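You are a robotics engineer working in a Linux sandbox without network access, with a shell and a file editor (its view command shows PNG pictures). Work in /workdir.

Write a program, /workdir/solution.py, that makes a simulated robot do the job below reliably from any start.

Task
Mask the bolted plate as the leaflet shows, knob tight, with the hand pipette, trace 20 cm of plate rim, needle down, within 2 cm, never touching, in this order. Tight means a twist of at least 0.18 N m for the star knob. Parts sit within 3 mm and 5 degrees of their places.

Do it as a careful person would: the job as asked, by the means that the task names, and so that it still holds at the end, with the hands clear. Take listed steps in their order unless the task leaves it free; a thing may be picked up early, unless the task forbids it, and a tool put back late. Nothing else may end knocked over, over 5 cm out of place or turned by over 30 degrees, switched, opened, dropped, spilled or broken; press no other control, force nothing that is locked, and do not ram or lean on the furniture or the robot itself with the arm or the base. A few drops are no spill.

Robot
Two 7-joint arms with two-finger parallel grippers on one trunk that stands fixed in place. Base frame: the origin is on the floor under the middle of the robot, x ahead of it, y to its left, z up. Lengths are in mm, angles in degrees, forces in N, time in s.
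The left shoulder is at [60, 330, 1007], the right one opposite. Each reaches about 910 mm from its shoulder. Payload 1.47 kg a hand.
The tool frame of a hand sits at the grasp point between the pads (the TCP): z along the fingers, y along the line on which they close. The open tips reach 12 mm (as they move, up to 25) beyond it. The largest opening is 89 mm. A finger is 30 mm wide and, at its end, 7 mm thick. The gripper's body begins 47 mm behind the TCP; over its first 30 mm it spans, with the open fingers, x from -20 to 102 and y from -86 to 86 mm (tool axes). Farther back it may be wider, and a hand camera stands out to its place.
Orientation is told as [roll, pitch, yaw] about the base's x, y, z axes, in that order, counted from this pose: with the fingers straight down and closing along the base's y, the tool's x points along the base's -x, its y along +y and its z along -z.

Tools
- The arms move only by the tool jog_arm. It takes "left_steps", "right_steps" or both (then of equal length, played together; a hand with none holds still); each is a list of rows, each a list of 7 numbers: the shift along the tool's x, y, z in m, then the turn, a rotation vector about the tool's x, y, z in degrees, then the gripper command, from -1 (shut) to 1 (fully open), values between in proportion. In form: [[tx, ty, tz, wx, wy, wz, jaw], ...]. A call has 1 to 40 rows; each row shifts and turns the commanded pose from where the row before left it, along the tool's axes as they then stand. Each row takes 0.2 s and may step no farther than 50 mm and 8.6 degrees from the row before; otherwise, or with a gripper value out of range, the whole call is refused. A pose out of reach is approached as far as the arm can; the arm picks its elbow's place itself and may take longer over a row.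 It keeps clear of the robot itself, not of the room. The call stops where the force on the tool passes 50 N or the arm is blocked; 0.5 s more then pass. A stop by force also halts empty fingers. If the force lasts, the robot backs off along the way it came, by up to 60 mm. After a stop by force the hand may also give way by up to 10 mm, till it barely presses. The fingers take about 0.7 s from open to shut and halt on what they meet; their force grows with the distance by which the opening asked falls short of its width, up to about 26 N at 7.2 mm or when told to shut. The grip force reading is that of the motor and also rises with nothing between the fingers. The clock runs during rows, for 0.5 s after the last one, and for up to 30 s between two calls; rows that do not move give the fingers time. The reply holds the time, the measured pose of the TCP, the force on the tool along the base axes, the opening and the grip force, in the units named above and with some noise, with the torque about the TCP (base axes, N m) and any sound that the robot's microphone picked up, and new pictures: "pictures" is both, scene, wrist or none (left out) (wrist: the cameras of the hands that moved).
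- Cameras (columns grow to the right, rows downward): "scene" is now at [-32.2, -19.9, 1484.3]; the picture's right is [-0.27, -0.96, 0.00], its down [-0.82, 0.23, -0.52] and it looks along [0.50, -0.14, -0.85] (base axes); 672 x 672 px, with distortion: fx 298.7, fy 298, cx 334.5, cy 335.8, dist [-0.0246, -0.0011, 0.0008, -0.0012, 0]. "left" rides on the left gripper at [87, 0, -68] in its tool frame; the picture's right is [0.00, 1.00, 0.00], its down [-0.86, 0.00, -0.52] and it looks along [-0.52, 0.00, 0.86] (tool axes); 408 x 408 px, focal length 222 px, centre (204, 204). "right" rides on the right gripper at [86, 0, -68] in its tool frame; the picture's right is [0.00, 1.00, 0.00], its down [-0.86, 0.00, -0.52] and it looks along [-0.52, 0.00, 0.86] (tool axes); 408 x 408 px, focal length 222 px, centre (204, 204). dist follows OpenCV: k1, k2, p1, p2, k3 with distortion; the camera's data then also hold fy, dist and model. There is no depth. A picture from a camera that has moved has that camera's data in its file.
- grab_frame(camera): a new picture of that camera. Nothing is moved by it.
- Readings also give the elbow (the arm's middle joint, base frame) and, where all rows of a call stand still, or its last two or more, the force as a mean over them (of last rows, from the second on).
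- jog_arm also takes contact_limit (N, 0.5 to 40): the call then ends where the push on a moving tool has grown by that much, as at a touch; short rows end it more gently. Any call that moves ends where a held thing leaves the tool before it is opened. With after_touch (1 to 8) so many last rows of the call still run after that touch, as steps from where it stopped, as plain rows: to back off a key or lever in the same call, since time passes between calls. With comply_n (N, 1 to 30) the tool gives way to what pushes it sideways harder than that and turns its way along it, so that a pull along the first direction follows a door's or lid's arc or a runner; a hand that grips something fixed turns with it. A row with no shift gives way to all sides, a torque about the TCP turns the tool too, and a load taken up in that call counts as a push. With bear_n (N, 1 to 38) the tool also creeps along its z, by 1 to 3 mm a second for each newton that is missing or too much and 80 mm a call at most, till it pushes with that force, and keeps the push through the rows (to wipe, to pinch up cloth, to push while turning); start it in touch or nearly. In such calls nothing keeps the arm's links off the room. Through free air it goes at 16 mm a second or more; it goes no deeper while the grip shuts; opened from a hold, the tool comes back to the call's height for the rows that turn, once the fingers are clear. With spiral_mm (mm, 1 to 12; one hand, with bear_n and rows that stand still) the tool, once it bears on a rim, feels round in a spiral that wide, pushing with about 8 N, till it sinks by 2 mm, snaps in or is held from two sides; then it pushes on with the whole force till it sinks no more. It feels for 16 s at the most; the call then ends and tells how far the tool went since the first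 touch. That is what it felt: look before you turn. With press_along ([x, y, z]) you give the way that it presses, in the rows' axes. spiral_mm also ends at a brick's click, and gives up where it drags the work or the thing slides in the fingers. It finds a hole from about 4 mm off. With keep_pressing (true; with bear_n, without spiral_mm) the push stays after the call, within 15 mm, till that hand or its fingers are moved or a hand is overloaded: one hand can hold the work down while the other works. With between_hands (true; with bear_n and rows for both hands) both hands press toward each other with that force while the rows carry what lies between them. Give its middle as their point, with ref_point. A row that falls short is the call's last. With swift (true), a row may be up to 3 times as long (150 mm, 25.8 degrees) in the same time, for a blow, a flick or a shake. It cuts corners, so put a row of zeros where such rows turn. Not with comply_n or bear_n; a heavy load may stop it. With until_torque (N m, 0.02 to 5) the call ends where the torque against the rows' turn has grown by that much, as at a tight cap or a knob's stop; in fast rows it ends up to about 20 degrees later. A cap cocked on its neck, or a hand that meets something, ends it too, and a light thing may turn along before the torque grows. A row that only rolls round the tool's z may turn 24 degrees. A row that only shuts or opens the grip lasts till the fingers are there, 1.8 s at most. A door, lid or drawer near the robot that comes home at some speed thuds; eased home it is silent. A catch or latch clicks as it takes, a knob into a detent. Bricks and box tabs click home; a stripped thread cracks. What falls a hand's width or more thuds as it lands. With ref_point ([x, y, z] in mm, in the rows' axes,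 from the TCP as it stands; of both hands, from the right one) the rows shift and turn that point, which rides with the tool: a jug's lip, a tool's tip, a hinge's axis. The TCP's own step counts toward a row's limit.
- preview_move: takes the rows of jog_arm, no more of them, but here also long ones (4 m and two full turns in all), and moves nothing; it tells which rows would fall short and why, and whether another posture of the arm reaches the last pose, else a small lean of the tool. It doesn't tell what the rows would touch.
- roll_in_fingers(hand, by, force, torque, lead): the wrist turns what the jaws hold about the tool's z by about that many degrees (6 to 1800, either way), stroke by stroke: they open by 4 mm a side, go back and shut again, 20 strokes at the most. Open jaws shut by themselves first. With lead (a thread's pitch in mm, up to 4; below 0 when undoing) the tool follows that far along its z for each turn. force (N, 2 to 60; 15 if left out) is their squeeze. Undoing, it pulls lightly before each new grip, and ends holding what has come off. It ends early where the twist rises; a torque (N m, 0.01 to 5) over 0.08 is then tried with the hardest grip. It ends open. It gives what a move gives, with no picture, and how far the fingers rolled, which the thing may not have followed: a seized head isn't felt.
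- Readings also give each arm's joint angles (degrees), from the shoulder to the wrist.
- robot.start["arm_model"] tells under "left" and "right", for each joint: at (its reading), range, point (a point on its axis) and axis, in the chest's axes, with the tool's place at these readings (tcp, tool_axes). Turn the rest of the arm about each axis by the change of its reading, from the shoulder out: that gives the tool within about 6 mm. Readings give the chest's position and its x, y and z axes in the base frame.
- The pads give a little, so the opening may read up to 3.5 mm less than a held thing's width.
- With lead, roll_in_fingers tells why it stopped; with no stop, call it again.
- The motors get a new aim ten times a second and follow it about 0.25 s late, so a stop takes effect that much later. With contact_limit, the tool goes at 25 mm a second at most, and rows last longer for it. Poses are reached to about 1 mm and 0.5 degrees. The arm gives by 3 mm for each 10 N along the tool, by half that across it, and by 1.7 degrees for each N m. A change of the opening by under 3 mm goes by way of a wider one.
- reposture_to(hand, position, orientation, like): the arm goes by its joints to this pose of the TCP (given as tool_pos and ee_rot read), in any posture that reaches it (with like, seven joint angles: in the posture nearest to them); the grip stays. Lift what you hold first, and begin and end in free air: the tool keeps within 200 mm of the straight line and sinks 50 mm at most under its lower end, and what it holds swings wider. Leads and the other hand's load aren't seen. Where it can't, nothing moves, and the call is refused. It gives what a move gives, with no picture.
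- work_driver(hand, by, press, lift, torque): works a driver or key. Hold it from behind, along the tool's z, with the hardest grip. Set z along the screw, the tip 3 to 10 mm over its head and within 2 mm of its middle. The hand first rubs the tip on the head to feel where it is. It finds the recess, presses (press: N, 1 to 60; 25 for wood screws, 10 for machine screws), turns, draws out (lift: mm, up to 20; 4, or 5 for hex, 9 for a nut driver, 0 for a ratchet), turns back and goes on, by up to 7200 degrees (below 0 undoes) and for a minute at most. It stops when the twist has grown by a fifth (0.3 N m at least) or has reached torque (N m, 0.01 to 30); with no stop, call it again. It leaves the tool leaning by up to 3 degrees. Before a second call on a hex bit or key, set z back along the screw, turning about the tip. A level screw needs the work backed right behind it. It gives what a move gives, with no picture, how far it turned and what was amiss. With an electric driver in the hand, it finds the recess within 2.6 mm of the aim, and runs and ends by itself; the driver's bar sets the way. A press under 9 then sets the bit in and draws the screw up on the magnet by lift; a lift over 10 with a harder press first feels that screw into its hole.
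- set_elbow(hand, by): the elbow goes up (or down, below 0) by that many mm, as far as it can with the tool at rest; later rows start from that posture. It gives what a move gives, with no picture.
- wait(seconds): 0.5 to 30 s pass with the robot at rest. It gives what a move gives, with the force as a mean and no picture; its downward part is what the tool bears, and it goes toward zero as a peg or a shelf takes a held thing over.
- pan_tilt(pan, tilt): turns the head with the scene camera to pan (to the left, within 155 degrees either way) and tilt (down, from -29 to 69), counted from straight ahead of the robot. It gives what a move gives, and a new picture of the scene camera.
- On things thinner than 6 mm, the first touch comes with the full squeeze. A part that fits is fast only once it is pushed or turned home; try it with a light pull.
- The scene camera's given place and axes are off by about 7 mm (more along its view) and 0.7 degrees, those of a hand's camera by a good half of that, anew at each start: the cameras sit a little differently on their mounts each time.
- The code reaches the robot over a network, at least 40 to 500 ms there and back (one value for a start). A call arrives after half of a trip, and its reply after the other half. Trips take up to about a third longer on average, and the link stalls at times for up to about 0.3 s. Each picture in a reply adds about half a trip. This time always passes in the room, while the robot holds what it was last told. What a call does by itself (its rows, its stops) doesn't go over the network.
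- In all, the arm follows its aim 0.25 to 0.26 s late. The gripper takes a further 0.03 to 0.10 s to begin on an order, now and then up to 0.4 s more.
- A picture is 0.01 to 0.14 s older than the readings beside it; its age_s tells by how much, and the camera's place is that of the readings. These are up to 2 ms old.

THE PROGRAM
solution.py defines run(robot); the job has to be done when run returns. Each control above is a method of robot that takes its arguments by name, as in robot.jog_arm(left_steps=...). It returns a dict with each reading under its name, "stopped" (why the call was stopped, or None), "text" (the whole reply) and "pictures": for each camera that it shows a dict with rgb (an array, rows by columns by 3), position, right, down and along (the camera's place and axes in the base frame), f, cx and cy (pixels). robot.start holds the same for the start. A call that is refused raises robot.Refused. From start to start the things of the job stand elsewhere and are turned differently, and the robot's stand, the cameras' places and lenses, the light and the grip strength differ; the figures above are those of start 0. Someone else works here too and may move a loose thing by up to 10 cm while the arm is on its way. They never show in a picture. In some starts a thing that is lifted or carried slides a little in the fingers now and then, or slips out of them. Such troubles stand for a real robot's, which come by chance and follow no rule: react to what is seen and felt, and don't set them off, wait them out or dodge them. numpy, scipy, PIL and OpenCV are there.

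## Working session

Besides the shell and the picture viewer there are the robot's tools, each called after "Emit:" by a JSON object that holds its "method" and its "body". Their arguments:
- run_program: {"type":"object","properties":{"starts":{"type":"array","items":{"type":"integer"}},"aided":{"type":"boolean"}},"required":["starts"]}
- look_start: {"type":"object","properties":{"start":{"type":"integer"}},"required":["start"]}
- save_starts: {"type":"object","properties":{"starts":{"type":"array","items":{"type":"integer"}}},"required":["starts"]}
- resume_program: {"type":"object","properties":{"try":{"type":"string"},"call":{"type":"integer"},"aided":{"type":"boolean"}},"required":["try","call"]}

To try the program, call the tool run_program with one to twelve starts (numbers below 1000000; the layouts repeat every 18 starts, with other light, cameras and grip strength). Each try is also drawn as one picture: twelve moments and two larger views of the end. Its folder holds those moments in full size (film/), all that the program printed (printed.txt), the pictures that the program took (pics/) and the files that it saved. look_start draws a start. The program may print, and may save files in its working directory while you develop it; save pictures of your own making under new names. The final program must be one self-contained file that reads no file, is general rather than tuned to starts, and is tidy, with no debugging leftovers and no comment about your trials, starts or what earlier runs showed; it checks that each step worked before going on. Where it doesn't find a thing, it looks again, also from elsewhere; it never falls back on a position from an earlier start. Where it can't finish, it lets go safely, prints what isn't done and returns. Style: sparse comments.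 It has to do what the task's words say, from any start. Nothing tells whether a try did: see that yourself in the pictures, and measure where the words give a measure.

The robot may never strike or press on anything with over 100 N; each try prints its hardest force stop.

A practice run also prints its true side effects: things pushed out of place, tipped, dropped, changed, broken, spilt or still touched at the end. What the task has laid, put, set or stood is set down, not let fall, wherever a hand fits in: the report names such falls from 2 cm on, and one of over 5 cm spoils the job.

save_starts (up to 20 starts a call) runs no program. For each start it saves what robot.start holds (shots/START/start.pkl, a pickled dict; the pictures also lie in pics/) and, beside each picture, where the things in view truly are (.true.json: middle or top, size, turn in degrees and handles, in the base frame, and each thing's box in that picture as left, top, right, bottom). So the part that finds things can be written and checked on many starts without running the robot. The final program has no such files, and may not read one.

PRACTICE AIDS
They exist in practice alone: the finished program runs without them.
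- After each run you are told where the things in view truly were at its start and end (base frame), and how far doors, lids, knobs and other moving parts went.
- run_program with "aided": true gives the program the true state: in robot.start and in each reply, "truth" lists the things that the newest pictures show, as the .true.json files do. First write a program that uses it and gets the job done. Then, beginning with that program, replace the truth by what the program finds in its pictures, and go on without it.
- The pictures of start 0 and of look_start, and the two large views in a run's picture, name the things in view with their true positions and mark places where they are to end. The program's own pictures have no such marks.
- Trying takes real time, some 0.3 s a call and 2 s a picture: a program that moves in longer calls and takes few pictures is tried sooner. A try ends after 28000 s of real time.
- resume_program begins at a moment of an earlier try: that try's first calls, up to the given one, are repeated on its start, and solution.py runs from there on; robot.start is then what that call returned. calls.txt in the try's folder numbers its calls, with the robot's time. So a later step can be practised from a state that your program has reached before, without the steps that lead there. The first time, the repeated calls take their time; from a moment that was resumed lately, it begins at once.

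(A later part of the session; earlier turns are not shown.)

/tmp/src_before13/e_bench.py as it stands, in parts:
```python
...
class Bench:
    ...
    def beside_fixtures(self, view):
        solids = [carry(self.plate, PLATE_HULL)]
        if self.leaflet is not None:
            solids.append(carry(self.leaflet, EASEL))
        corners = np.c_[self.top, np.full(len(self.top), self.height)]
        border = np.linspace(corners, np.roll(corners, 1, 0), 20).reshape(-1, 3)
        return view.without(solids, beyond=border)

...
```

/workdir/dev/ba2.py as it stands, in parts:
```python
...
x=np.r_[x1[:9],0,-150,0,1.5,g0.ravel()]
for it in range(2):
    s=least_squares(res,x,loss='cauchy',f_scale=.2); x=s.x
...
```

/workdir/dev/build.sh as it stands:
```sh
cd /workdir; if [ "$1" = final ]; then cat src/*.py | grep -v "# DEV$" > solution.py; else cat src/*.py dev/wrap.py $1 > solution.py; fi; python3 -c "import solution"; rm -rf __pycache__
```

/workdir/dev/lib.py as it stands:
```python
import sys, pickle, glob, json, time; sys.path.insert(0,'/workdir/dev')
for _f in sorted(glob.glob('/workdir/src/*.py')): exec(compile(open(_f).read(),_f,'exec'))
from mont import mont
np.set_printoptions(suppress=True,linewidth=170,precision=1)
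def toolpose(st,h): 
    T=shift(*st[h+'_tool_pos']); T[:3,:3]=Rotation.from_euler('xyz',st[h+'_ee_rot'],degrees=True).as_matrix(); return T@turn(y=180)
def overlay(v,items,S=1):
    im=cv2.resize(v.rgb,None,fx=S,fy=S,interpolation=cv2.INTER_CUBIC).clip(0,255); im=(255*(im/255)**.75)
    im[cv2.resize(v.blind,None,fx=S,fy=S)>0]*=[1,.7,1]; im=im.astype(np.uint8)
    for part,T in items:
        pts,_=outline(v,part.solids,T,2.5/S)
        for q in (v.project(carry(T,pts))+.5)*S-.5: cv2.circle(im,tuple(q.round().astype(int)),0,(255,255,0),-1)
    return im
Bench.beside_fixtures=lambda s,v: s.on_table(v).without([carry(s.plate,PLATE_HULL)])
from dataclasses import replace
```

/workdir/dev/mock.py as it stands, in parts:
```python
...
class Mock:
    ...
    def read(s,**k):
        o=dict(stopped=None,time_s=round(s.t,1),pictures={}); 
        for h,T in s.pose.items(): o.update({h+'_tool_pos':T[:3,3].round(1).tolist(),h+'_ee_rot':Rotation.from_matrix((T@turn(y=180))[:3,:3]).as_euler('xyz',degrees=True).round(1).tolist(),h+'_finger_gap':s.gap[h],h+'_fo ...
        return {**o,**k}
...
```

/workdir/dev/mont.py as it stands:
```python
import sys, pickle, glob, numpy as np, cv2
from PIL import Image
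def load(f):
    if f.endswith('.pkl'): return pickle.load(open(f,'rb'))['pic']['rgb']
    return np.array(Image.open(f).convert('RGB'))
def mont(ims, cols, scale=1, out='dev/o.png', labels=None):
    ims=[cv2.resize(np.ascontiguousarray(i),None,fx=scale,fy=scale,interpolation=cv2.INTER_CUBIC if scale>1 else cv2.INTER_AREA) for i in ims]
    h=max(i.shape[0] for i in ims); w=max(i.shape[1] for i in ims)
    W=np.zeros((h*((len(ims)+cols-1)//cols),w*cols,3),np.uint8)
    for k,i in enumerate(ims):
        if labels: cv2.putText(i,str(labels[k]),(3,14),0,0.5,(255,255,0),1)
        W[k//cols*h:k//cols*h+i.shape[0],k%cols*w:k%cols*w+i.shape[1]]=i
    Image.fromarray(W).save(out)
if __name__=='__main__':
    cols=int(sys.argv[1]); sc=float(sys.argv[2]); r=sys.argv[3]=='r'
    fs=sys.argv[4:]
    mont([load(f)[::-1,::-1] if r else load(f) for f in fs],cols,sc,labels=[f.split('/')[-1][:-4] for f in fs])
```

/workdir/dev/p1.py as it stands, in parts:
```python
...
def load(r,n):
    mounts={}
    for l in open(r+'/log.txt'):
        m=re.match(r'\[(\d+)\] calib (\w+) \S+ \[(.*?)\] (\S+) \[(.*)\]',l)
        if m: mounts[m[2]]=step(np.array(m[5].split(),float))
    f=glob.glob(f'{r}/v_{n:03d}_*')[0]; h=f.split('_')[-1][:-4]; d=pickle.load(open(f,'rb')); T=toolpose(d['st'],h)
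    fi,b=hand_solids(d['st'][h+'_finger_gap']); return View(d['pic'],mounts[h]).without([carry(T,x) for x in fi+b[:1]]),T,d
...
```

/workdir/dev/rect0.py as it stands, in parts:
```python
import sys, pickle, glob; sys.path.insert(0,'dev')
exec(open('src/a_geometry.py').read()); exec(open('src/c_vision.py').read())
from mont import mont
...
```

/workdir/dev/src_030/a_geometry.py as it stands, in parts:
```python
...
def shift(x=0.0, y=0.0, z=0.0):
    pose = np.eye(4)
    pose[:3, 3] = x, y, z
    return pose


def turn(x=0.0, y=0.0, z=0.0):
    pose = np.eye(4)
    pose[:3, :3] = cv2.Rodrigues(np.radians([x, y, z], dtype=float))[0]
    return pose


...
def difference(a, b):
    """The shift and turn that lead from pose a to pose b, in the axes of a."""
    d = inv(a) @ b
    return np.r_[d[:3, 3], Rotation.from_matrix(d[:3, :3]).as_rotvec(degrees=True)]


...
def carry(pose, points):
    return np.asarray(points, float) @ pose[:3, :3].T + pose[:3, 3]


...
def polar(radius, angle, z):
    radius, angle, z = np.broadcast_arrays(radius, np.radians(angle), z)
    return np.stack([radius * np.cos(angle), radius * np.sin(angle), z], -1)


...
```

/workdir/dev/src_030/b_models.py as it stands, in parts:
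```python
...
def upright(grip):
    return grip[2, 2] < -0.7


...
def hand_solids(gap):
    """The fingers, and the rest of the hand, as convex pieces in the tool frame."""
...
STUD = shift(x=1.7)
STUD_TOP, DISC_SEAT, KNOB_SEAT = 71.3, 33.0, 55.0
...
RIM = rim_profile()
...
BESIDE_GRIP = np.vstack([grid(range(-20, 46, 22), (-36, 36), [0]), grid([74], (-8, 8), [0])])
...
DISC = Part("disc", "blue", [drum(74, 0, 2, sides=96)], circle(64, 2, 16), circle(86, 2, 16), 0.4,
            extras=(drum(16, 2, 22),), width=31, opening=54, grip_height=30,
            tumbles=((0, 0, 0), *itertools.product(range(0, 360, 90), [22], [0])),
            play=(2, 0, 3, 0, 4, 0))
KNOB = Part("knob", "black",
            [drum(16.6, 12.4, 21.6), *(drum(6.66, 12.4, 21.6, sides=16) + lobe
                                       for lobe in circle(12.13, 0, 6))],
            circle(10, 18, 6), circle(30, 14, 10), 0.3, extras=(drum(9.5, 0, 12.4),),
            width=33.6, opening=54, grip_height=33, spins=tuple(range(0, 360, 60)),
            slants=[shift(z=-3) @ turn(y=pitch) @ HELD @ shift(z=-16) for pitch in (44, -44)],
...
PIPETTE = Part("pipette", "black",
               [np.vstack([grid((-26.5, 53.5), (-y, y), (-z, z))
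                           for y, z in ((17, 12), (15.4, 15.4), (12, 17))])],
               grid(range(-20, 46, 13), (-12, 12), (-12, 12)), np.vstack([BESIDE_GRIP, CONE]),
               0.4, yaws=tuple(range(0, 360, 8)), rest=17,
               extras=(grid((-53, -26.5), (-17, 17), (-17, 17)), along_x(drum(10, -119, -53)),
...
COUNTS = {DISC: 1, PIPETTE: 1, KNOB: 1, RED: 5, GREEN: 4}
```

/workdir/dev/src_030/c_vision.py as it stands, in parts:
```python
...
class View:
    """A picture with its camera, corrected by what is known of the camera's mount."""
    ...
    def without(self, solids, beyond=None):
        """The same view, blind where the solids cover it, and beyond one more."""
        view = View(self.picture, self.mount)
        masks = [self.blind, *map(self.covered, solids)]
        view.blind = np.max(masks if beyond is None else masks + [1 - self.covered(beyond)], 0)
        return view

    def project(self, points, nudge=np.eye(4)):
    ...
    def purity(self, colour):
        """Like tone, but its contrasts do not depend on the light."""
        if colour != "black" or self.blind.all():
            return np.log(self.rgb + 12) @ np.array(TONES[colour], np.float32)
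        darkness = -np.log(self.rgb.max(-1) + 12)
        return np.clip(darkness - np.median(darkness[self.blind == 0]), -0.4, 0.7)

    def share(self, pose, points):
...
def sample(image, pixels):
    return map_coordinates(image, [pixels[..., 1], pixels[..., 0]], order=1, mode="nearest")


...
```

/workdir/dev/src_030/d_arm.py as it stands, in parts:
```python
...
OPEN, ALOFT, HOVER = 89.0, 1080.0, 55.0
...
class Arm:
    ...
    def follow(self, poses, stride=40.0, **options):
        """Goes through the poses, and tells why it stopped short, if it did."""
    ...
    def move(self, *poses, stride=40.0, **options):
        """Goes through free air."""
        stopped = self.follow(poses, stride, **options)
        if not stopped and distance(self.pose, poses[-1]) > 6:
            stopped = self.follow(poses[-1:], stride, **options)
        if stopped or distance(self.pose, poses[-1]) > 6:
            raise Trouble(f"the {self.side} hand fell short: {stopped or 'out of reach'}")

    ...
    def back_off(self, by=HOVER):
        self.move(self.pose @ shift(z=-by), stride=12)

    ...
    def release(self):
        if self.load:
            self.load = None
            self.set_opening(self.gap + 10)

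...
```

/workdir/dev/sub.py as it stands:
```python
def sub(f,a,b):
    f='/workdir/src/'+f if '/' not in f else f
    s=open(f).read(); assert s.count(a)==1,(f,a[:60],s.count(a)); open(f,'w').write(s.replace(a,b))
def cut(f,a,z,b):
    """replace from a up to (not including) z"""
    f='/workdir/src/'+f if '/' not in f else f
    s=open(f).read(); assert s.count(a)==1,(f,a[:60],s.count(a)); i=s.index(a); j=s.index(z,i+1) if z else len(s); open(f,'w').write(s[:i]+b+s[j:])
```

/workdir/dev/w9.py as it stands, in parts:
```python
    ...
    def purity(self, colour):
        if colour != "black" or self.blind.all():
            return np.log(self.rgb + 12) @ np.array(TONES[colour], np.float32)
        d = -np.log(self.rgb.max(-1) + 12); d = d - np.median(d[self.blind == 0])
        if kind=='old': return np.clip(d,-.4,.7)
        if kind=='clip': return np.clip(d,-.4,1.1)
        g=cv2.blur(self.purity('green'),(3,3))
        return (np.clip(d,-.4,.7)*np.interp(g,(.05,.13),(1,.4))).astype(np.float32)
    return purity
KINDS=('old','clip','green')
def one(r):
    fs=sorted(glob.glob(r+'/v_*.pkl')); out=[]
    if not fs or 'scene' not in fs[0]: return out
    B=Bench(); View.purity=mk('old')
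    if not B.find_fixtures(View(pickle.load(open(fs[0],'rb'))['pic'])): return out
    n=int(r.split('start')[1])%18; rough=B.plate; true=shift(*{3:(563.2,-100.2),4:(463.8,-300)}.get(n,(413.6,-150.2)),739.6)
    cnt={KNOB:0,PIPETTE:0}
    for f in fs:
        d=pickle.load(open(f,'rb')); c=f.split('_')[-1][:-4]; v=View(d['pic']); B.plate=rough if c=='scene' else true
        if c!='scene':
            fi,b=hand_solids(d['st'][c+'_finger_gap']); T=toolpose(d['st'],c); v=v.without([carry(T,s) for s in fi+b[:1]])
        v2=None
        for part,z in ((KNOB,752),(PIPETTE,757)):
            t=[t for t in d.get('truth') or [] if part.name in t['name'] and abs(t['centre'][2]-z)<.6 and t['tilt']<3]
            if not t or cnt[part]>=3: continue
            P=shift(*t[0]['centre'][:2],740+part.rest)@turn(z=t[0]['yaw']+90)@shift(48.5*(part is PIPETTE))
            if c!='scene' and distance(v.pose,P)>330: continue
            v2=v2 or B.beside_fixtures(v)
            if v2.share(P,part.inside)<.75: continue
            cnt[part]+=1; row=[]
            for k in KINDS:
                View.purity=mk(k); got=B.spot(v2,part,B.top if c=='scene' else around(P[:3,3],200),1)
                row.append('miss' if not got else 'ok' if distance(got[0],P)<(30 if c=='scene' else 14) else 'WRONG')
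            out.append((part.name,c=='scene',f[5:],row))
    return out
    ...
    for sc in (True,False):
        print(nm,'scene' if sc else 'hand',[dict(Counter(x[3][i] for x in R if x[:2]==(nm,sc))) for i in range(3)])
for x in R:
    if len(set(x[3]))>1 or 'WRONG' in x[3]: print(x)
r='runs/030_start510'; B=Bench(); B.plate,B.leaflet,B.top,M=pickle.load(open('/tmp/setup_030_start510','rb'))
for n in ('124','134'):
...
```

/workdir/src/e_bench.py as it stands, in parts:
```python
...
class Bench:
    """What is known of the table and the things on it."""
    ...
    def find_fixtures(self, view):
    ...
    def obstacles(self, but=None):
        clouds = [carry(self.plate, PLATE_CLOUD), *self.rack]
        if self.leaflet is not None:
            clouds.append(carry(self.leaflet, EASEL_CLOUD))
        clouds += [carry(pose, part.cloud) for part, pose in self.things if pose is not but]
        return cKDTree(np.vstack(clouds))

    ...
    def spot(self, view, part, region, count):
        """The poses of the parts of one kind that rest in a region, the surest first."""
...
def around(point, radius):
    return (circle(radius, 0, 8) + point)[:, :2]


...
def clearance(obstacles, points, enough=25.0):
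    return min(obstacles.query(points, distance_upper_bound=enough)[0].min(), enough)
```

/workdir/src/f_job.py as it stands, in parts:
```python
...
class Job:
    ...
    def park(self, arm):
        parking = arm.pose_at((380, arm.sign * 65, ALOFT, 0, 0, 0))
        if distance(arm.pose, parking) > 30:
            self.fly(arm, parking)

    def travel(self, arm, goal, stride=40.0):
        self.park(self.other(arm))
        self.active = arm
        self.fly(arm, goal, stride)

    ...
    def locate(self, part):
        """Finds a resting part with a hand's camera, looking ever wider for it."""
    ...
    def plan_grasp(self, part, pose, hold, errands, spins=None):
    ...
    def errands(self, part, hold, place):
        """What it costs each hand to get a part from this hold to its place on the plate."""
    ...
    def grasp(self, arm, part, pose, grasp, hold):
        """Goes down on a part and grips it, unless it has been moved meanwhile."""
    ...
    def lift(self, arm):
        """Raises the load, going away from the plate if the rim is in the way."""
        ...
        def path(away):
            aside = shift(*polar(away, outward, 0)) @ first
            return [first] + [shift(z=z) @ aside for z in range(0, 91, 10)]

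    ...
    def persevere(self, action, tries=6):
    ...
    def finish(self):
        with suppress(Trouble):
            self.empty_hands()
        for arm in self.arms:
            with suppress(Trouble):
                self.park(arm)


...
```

```bash
cd /workdir && python3 - <<'E'
import glob,json,numpy as np
for f in sorted(glob.glob('runs/030_start509/pics/*.json'))[14:]:
    d=json.load(open(f)); print(f.split('/')[-1][:-5],np.round(d['position']),end=' | ')
E
sleep 420; cat /tmp/w9.txt
```

```text
052_left [656. 190. 890.] | 056_left [654. 196. 838.] | 062_left [ 488. -190.  948.] | 073_left [ 487. -195.  924.] | 079_right [ 417. -661.  977.] | 082_right [ 385. -684.  897.] | 086_right [ 385. -683.  839.] | 092_right [ 504. -149.  948.] | 114_right [ 489. -102.  950.] | 116_right [273. 233. 908.] | 121_right [271. 236. 853.] | 126_right [ 549. -151.  950.] | 134_right [ 558. -149.  954.] | 136_right [272. 285. 911.] | 141_right [269. 284. 853.] | 146_right [ 541. -143.  950.] | 161_right [ 551. -140.  948.] | 163_right [356. 216. 911.] | 167_right [357. 214. 852.] | 173_right [ 541. -163.  945.] | 183_right [ 550. -161.  948.] | 186_right [354. 263. 907.] | 189_right [355. 262. 854.] | 194_right [538. -84. 943.] | 206_right [534. -88. 951.] | 208_right [251. 191. 904.] | 212_right [250. 191. 852.] | 219_right [ 515. -154.  925.] | 230_right [ 512. -155.  930.] | 232_right [381. 279. 904.] | 237_right [386. 279. 852.] | 242_right [508. -64. 970.] | 249_right [502. -67. 974.] | 252_right [369. 238. 909.] | 255_right [366. 239. 852.] | 260_right [ 507. -237.  968.] | 267_right [ 511. -241.  976.] | 270_right [253. 177. 906.] | 274_right [254. 180. 852.] | 279_right [492.  14. 963.] | 289_right [499.  19. 966.] | 292_right [322. 191. 907.] | 295_right [324. 190.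 852.] | 300_right [ 505. -275.  945.] | 308_right [ 502. -324.  954.] | 317_right [ 501. -319.  963.] | 320_right [ 477. -481.  997.] | 322_right [ 484. -457.  890.] | 325_right [ 484. -444.  838.] | 329_right [ 485. -449.  893.] | 331_right [ 541. -319. 1120.] | 334_right [ 560. -294. 1084.] | 336_right [ 571. -254. 1086.] | 338_right [ 572. -220. 1086.] | 340_right [ 577. -180. 1080.] | 342_right [ 587. -140. 1077.] | 344_right [ 590.  -92. 1074.] | 346_right [ 582.  -59. 1070.] | 350_right [ 484. -445.  898.] | 356_right [ 486. -458.  900.] | 3 6 9 12 15 18 21 24 27 29 32 35 38 41 44 47 50 53 56 59 62 
```

```bash
cd /workdir && P=runs/030_start509/pics; python3 dev/mont.py 3 1.2 n $P/{300,308,317}_right.png && cp dev/o.png dev/o1.png; sed -n 245,278p runs/030_start509/calls.txt | tr '\n' ';'; sleep 200; cat /tmp/w9.txt
```

```text
245 782.7 s jog_arm;246 783.9 s jog_arm;247 784.9 s jog_arm;248 786.1 s jog_arm;249 787.3 s jog_arm;250 788.4 s jog_arm;251 791.6 s jog_arm;252 792.9 s jog_arm;253 794.8 s jog_arm;254 795.1 s grab_frame;255 801.3 s jog_arm;256 801.6 s grab_frame;257 804.3 s jog_arm;258 807.1 s jog_arm;259 807.4 s grab_frame;260 808.8 s jog_arm;261 810.5 s jog_arm;262 813.1 s jog_arm;263 818.5 s jog_arm;264 818.8 s grab_frame;265 823.3 s jog_arm;266 824.5 s jog_arm;267 825.6 s jog_arm;268 829.2 s jog_arm;269 831.2 s jog_arm;270 833.0 s jog_arm;271 835.6 s jog_arm;272 835.9 s grab_frame;273 839.9 s jog_arm;274 841.1 s jog_arm;275 842.1 s jog_arm;276 844.8 s jog_arm;277 847.8 s jog_arm;278 849.0 s jog_arm;3 6 9 12 15 18 21 24 27 29 32 35 38 41 44 47 50 53 56 59 62 65 68 71 knob scene [{'ok': 21, 'miss': 2, 'WRONG': 2}, {'ok': 21, 'miss': 1, 'WRONG': 3}, {'ok': 21, 'miss': 2, 'WRONG': 2}]
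knob hand [{'ok': 44, 'miss': 2}, {'ok': 44, 'miss': 2}, {'ok': 44, 'miss': 2}]
pipette scene [{}, {}, {}]
pipette hand [{}, {}, {}]
('knob', True, '022_start316/v_000_scene.pkl', ['WRONG', 'WRONG', 'WRONG'])
('knob', True, '028_start409/v_015_scene.pkl', ['miss', 'WRONG', 'miss'])
('knob', True, '028_start414/v_000_scene.pkl', ['WRONG', 'WRONG', 'WRONG'])
124 old []
124 clip [array([ 251.4, -347.9,  740.5])]
124 green [array([ 251.4, -348. ,  740.5])]
134 old []
134 clip []
134 green [array([ 251. , -348.6,  740.5])]
```

View /workdir/dev/o1.png

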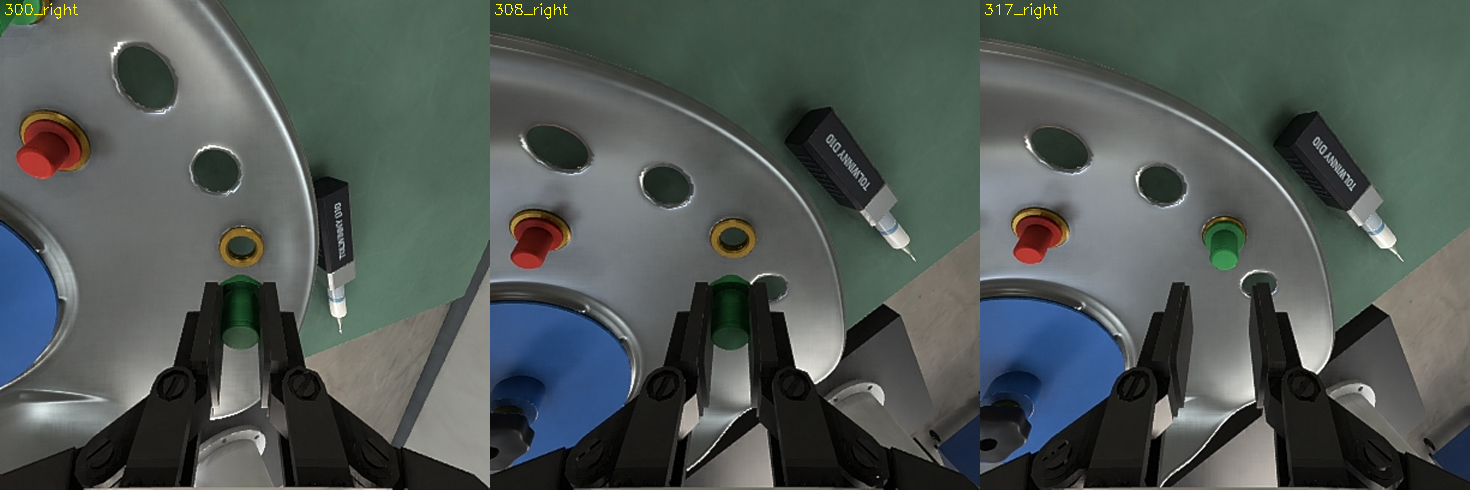

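```bash
cd /workdir && python3 - <<'E'
s=open('dev/w9.py').read()
s=s.replace("for part,z in ((KNOB,752),(PIPETTE,757)):","for part,z in ((PIPETTE,757),):").replace("t['tilt']<3","t['tilt']>87").replace("KINDS=('old','clip','green')","KINDS=('old','green')").replace("range(3)","range(2)")
s=s.replace("out.append((part.name,c=='scene',f[5:],row))","g=cv2.blur(v2.purity('green'),(3,3)); out.append((part.name,c=='scene',f[5:],row,[np.median(sample(g,v2.project(carry(P,q)))) for q in (part.inside,BESIDE_GRIP)]))")
s=s.split("r='runs/030_start510'")[0]+"G=np.array([x[4] for x in R]); np.set_printoptions(precision=3); print(np.percentile(G,[0,5,50,95,100],axis=0))\n"
open('dev/w10.py','w').write(s)
E
timeout 575 python3 dev/w10.py
```

```text
3 6 9 12 15 18 21 24 27 30 33 36 39 42 45 48 49 51 54 57 60 63 66 69 knob scene [{}, {}]
knob hand [{}, {}]
pipette scene [{'ok': 23, 'WRONG': 1, 'miss': 1}, {'ok': 23, 'WRONG': 1, 'miss': 1}]
pipette hand [{'WRONG': 2, 'ok': 31, 'miss': 11}, {'WRONG': 2, 'ok': 31, 'miss': 11}]
('pipette', False, '020_start113/v_015_right.pkl', ['WRONG', 'WRONG'], [np.float32(0.008959627), np.float32(0.15515025)])
('pipette', True, '020_start204/v_000_scene.pkl', ['WRONG', 'WRONG'], [np.float32(0.024824962), np.float32(0.15906645)])
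('pipette', False, '028_start101/v_015_right.pkl', ['WRONG', 'WRONG'], [np.float32(0.019538317), np.float32(0.18095706)])
[[-0.052  0.028]
 [-0.044  0.122]
 [-0.014  0.148]
 [ 0.065  0.175]
 [ 0.095  0.181]]
```

```bash
cd /workdir && python3 - <<'E'
import sys; sys.path.insert(0,'dev')
from sub import *
sub('c_vision.py','''        return np.clip(darkness - np.median(darkness[self.blind == 0]), -0.4, 0.7)
''','''        darkness = np.clip(darkness - np.median(darkness[self.blind == 0]), -0.4, 0.7)
        green = cv2.blur(self.purity("green"), (3, 3))  # the table stays green in the shade
        return darkness * np.clip(1 - 7.5 * (green - 0.05), 0.4, 1)
''')
E
cat > dev/w11.py <<'E'
exec(open('/workdir/dev/w0.py').read())
ims=[]
for f in ('020_start113/v_015_right','020_start204/v_000_scene','028_start101/v_015_right'):
    r='runs/'+f.split('/')[0]; B=Bench(); B.find_fixtures(View(pickle.load(open(r+'/v_000_scene.pkl','rb'))['pic']))
    d=pickle.load(open(f'runs/{f}.pkl','rb')); c=f.split('_')[-1]; v=View(d['pic'])
    if c!='scene':
        B.plate=shift(413.6,-150.2,739.6); fi,b=hand_solids(d['st'][c+'_finger_gap']); T=toolpose(d['st'],c); v=v.without([carry(T,s) for s in fi+b[:1]])
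    t=[t for t in d['truth'] if 'pipette' in t['name']][0]; P=shift(*t['centre'][:2],757)@turn(z=t['yaw']+90)@shift(48.5)
    v=B.beside_fixtures(v); g=B.spot(v,PIPETTE,B.top if c=='scene' else around(P[:3,3],200),1); print(difference(P,g[0]))
    im=overlay(v,[(PIPETTE,g[0])]); ims.append(im if c!='scene' else im[130:538,200:608])
mont(ims,3,1.2)
E
python3 dev/w11.py
```

```text
[10.7  9.9 -0.4  0.   0.  -0.5]
[31.1  6.2  0.   0.   0.  -0.2]
[13.6 -5.3 -0.4  0.   0.  -0.3]
```

View /workdir/dev/o.png

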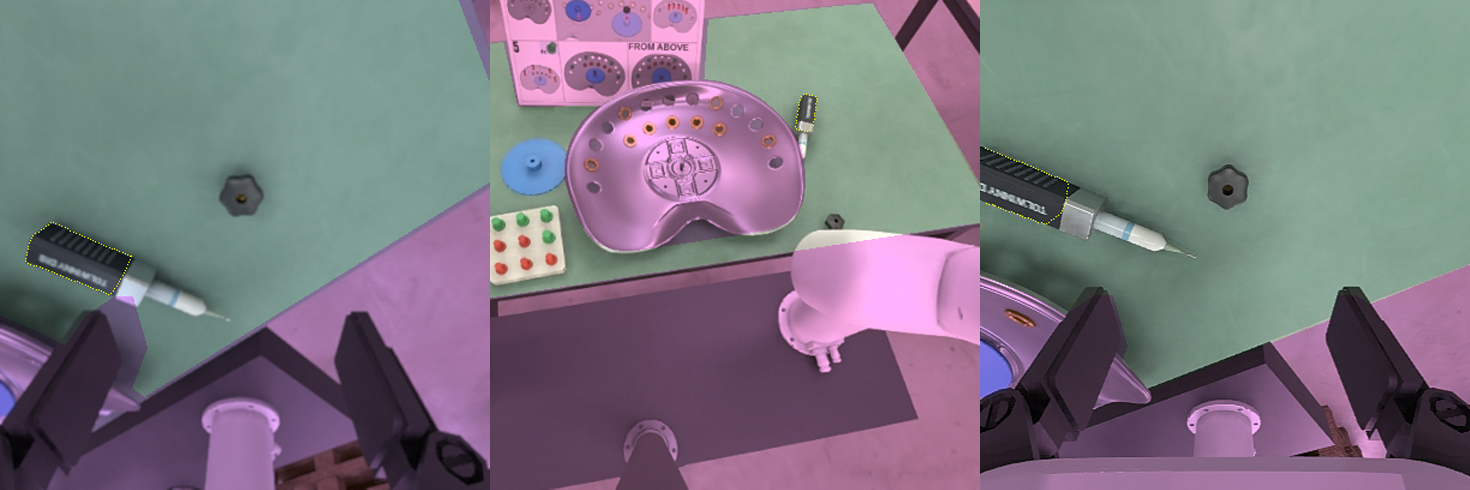

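```bash
cd /workdir && cat > dev/w12.py <<'E'
import os; os.environ['OMP_NUM_THREADS']=os.environ['OPENBLAS_NUM_THREADS']='1'
src=open('/workdir/dev/mock.py').read().split("if __name__")[0]; exec(src)
def note(*a): pass
def one(a):
    m=Mock(6,6); job=Job(m); B=job.bench; B.plate=m.plate; B.leaflet=m.leaf
    for arm in job.arms: arm.plate=m.plate
    part=KNOB; B.loose={p:[P for q,P in m.things if q is p] for p in COUNTS}; B.loose[DISC]=[]
    place=STUD@shift(z=KNOB_SEAT); holds=part.holds+part.makeshifts; E=[job.errands(part,h,place) for h in holds]; out=''
    for depth in (-20,-12,-5,3,10,18,25):
        row=[]
        for yaw in (0,20,40):
            P=m.plate@shift(*polar(RIM(a)[0]-depth,a,0))@turn(z=yaw); B.loose[part]=[P]
            c=[job.plan_grasp(part,P,h,e).cost for h,e in zip(holds,E)]
            row.append(f'{min(c):4.0f}/{np.argmin(c):<2}')
        out+=f'angle {a} depth {depth:3} {P[:2,3].round()} '+' '.join(row)+'\n'
    return out
from multiprocessing import Pool
with Pool(2) as P: print(*P.map(one,(-105,-115,-122,-130)))
E
time python3 dev/w12.py
```

```text
angle -105 depth -20 [ 346. -401.]    8/2     9/1    15/8 
angle -105 depth -12 [ 348. -393.]   17/2    26/8    13/1 
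angle -105 depth  -5 [ 350. -386.]   23/7    11/1   inf/0 
angle -105 depth   3 [ 352. -379.]   19/8    25/8    17/8 
angle -105 depth  10 [ 354. -372.]   17/8    19/7    24/7 
angle -105 depth  18 [ 356. -364.]   21/8    18/7    21/8 
angle -105 depth  25 [ 357. -357.]  inf/0    24/7   inf/0 
 angle -115 depth -20 [ 301. -390.]   13/8     7/1    11/1 
angle -115 depth -12 [ 305. -382.]   13/8     8/1    15/8 
angle -115 depth  -5 [ 308. -376.]   13/8    13/1    16/8 
angle -115 depth   3 [ 311. -369.]   16/8    14/7    17/8 
angle -115 depth  10 [ 314. -362.]   19/8    16/7    17/8 
angle -115 depth  18 [ 317. -355.]  inf/0    21/7    23/8 
angle -115 depth  25 [ 320. -349.]  inf/0    29/7   inf/0 
 angle -122 depth -20 [ 271. -378.]   14/8    12/1    16/7 
angle -122 depth -12 [ 275. -371.]   14/8    16/1    18/7 
angle -122 depth  -5 [ 279. -365.]   15/8    17/7    21/7 
angle -122 depth   3 [ 283. -358.]   19/8    18/7    22/8 
angle -122 depth  10 [ 286. -352.]   25/8    21/7    23/8 
angle -122 depth  18 [ 291. -346.]   45/7    29/7    28/8 
angle -122 depth  25 [ 294. -340.]  inf/0   inf/0   inf/0 
 angle -130 depth -20 [ 240. -356.]   18/8    20/8    21/7 
angle -130 depth -12 [ 245. -350.]   20/8    24/7    30/8 
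angle -130 depth  -5 [ 249. -345.]   26/8    25/7    31/8 
angle -130 depth   3 [ 255. -339.]   45/7    30/7    33/8 
angle -130 depth  10 [ 259. -333.]   48/7    40/7    38/8 
angle -130 depth  18 [ 264. -327.]   57/7   inf/0   inf/0 
angle -130 depth  25 [ 269. -322.]  inf/0   inf/0   inf/0 

real	0m40.923s
user	1m17.949s
sys	0m0.172s
```

```bash
cd /workdir && cat > dev/x8.py <<'E'

def _run(robot):
    job = Job(robot); rng = np.random.default_rng(int(robot.start['left_tool_pos'][0] * 10))
    job.persevere(job.survey, 3); B = job.bench
    job.persevere(job.fit_disc, 3); note('STEP OK disc')
    job.locate(KNOB); old = B.loose[KNOB][0]; arm = job.arms[1]
    hold = [h for h in KNOB.makeshifts if upright(h.grip)]
    best = None
    for _ in range(60):
        a, depth = rng.uniform(-128, -108), rng.uniform(-6, 14)
        P = arm.plate @ shift(*polar(RIM(a)[0] - depth, a, 0)) @ turn(z=rng.uniform(0, 60))
        if clearance(B.obstacles(but=old), carry(P, KNOB.cloud)) < 12: continue
        B.loose[KNOB] = []
        opts = [(job.plan_grasp(KNOB, P, h, {arm: 0}), h) for h in hold]; B.loose[KNOB] = [old]
        plan, h = min(opts, key=lambda o: o[0].cost); first = job.plan_grasp(KNOB, old, h, {arm: 0})
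        if plan.cost < 40 and first.cost < np.inf: best = plan; break
    if best:
        note('PLACING', round(a), round(depth), P[:3, 3])
        arm.opening = h.opening; job.travel(arm, first.pose @ shift(z=-HOVER))
        if job.grasp(arm, KNOB, old, first.pose, h):
            job.lift(arm); out = shift(*polar(70, a, 8))
            job.travel(arm, shift(z=60) @ out @ best.pose); arm.move(out @ best.pose, shift(z=5) @ best.pose, stride=8)
            arm.follow([shift(z=-3) @ best.pose], 1.5, contact_limit=4); arm.release(); arm.back_off(90)
            B.loose[KNOB] = [old]; job.park(arm); note('PLACED')
    for action in (job.fit_knob, job.trace, job.return_pipette):
        job.persevere(action, 3); note('STEP OK', action.__name__)
    job.finish()
E
bash dev/build.sh dev/x8.py
```

```text
(no output)
```

Emit:
{"method": "run_program", "body": {"starts": [514,409,24,26], "aided": true}}

```text
start 514: the program ran to its end; ended at 503 s after 141 calls; force stops 0; side effects: none; picture: runs/031_start514/film.png
truly, at the start (base frame, mm): masking disc middle [516.0, 213.0, 751.0], turned -100.0 degrees; star knob middle [383.0, -547.0, 752.0], turned -103.0 degrees; masking bung middle [283.0, 300.0, 762.0], turned -101.0 degrees; masking bung middle [274.0, 252.0, 762.0], turned -101.0 degrees; masking bung middle [266.0, 205.0, 762.0], turned -101.0 degrees; masking bung middle [330.0, 291.0, 762.0], turned -101.0 degrees; masking bung middle [322.0, 244.0, 762.0], turned -101.0 degrees; masking bung middle [313.0, 197.0, 762.0], turned -101.0 degrees; masking bung middle [378.0, 282.0, 762.0], turned -101.0 degrees; masking bung middle [369.0, 235.0, 762.0], turned -101.0 degrees; masking bung middle [360.0, 188.0, 762.0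], turned -101.0 degrees; hand pipette middle [340.0, -478.0, 757.0], turned -97.0 degrees; bolted seat plate middle [413.0, -150.0, 791.0], turned -90.0 degrees; plug rack middle [322.0, 244.0, 748.0], turned -101.0 degrees; leaflet middle [746.0, -127.0, 873.0], turned -94.0 degrees
truly, at the end (base frame, mm): masking disc middle [415.0, -150.0, 784.0], turned -115.0 degrees; star knob middle [415.0, -150.0, 807.0], turned -56.0 degrees; masking bung middle [283.0, 300.0, 762.0], turned -101.0 degrees; masking bung middle [274.0, 252.0, 762.0], turned -101.0 degrees; masking bung middle [266.0, 205.0, 762.0], turned -101.0 degrees; masking bung middle [330.0, 291.0, 762.0], turned -101.0 degrees; masking bung middle [322.0, 244.0, 762.0], turned -101.0 degrees; masking bung middle [313.0, 197.0, 762.0], turned -101.0 degrees; masking bung middle [378.0, 282.0, 762.0], turned -101.0 degrees; masking bung middle [369.0, 235.0, 762.0], turned -101.0 degrees; masking bung middle [360.0, 188.0, 762.0], turned -101.0 degrees; hand pipette middle [341.0, -479.0, 757.0], turned -97.0 degrees; bolted seat plate middle [413.0, -150.0, 791.0], turned -90.0 degrees
cpu 95 sim 503.3 pics 38

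start 409: the program ran to its end; ended at 589 s after 143 calls; force stops 0; side effects: none; picture: runs/031_start409/film.png
truly, at the start (base frame, mm): masking disc middle [548.0, 166.0, 751.0], turned -116.0 degrees; star knob middle [250.0, -452.0, 752.0], turned -54.0 degrees; masking bung middle [258.0, 284.0, 762.0], turned -76.0 degrees; masking bung middle [269.0, 237.0, 762.0], turned -76.0 degrees; masking bung middle [280.0, 190.0, 762.0], turned -76.0 degrees; masking bung middle [304.0, 295.0, 762.0], turned -76.0 degrees; masking bung middle [316.0, 248.0, 762.0], turned -76.0 degrees; masking bung middle [327.0, 201.0, 762.0], turned -76.0 degrees; masking bung middle [351.0, 306.0, 762.0], turned -76.0 degrees; masking bung middle [362.0, 259.0, 762.0], turned -76.0 degrees; masking bung middle [374.0, 213.0, 762.0], turned -76.0 degrees; hand pipette middle [448.0, -442.0, 757.0], turned -59.0 degrees; bolted seat plate middle [413.0, -150.0, 791.0], turned -90.0 degrees; plug rack middle [316.0, 248.0, 748.0], turned -76.0 degrees; leaflet middle [705.0, -176.0, 873.0], turned -80.0 degrees
truly, at the end (base frame, mm): masking disc middle [416.0, -150.0, 784.0], turned -131.0 degrees; star knob middle [415.0, -150.0, 807.0], turned 2.0 degrees; masking bung middle [258.0, 284.0, 762.0], turned -76.0 degrees; masking bung middle [269.0, 237.0, 762.0], turned -76.0 degrees; masking bung middle [280.0, 190.0, 762.0], turned -76.0 degrees; masking bung middle [304.0, 295.0, 762.0], turned -76.0 degrees; masking bung middle [316.0, 248.0, 762.0], turned -76.0 degrees; masking bung middle [327.0, 201.0, 762.0], turned -76.0 degrees; masking bung middle [351.0, 306.0, 762.0], turned -76.0 degrees; masking bung middle [362.0, 259.0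, 762.0], turned -76.0 degrees; masking bung middle [374.0, 213.0, 762.0], turned -76.0 degrees; hand pipette middle [450.0, -442.0, 757.0], turned -59.0 degrees; bolted seat plate middle [413.0, -150.0, 791.0], turned -90.0 degrees
cpu 135 sim 588.9 pics 42

start 24: the program ran to its end; ended at 518 s after 144 calls; force stops 0; side effects: none; picture: runs/031_start24/film.png
truly, at the start (base frame, mm): masking disc middle [489.0, 162.0, 751.0], turned -102.0 degrees; masking bung middle [251.0, 233.0, 762.0], turned -88.0 degrees; masking bung middle [253.0, 185.0, 762.0], turned -88.0 degrees; masking bung middle [254.0, 137.0, 762.0], turned -88.0 degrees; masking bung middle [299.0, 235.0, 762.0], turned -88.0 degrees; masking bung middle [300.0, 187.0, 762.0], turned -88.0 degrees; masking bung middle [302.0, 139.0, 762.0], turned -88.0 degrees; masking bung middle [347.0, 237.0, 762.0], turned -88.0 degrees; masking bung middle [348.0, 189.0, 762.0], turned -88.0 degrees; masking bung middle [350.0, 141.0, 762.0], turned -88.0 degrees; hand pipette middle [469.0, -443.0, 757.0], turned -114.0 degrees; bolted seat plate middle [413.0, -150.0, 791.0], turned -90.0 degrees; leaflet middle [725.0, -33.0, 873.0], turned -100.0 degrees; plug rack middle [300.0, 187.0, 748.0], turned -88.0 degrees
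truly, at the end (base frame, mm): masking disc middle [415.0, -151.0, 784.0], turned -146.0 degrees; star knob middle [415.0, -150.0, 807.0], turned 123.0 degrees; masking bung middle [251.0, 233.0, 762.0], turned -88.0 degrees; masking bung middle [253.0, 185.0, 762.0], turned -88.0 degrees; masking bung middle [254.0, 137.0, 762.0], turned -88.0 degrees; masking bung middle [299.0, 235.0, 762.0], turned -88.0 degrees; masking bung middle [300.0, 187.0, 762.0], turned -88.0 degrees; masking bung middle [302.0, 139.0, 762.0], turned -88.0 degrees; masking bung middle [347.0, 237.0, 762.0], turned -88.0 degrees; masking bung middle [348.0, 189.0, 762.0], turned -88.0 degrees; masking bung middle [350.0, 141.0, 762.0], turned -88.0 degrees; hand pipette middle [469.0, -443.0, 757.0], turned -114.0 degrees; bolted seat plate middle [413.0, -150.0, 791.0], turned -90.0 degrees
cpu 105 sim 517.5 pics 38

start 26: the program ran to its end; ended at 1244 s after 318 calls; force stops 0; side effects: none; picture: runs/031_start26/film.png
truly, at the start (base frame, mm): masking disc middle [538.0, 194.0, 751.0], turned -92.0 degrees; star knob middle [278.0, -440.0, 752.0], turned -89.0 degrees; masking bung middle [257.0, 253.0, 762.0], turned -96.0 degrees; masking bung middle [253.0, 206.0, 762.0], turned -96.0 degrees; masking bung middle [248.0, 158.0, 762.0], turned -96.0 degrees; masking bung middle [305.0, 249.0, 762.0], turned -96.0 degrees; masking bung middle [300.0, 201.0, 762.0], turned -96.0 degrees; masking bung middle [296.0, 153.0, 762.0], turned -96.0 degrees; masking bung middle [353.0, 244.0, 762.0], turned -96.0 degrees; masking bung middle [348.0, 196.0, 762.0], turned -96.0 degrees; masking bung middle [343.0, 148.0, 762.0], turned -96.0 degrees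; hand pipette middle [473.0, -489.0, 757.0], turned -91.0 degrees; bolted seat plate middle [413.0, -150.0, 791.0], turned -90.0 degrees; plug rack middle [300.0, 201.0, 748.0], turned -96.0 degrees
truly, at the end (base frame, mm): masking disc middle [415.0, -151.0, 784.0], turned -100.0 degrees; star knob middle [293.0, -354.0, 752.0], turned -106.0 degrees; masking bung middle [257.0, 253.0, 762.0], turned -96.0 degrees; masking bung middle [253.0, 206.0, 762.0], turned -96.0 degrees; masking bung middle [248.0, 158.0, 762.0], turned -96.0 degrees; masking bung middle [305.0, 249.0, 762.0], turned -96.0 degrees; masking bung middle [300.0, 201.0, 762.0], turned -96.0 degrees; masking bung middle [296.0, 153.0, 762.0], turned -96.0 degrees; masking bung middle [353.0, 244.0, 762.0], turned -96.0 degrees; masking bung middle [348.0, 196.0, 762.0], turned -96.0 degrees; masking bung middle [343.0, 148.0, 762.0], turned -96.0 degrees; hand pipette middle [473.0, -489.0, 757.0], turned -91.0 degrees; bolted seat plate middle [413.0, -150.0, 791.0], turned -90.0 degrees
Trying again: the disc slipped out of the fingers.
Trying again: the knob could not be picked up.
Trying again: the knob was not found again.
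TROUBLE the knob could not be picked up
cpu 862 sim 1243.9 pics 106
```

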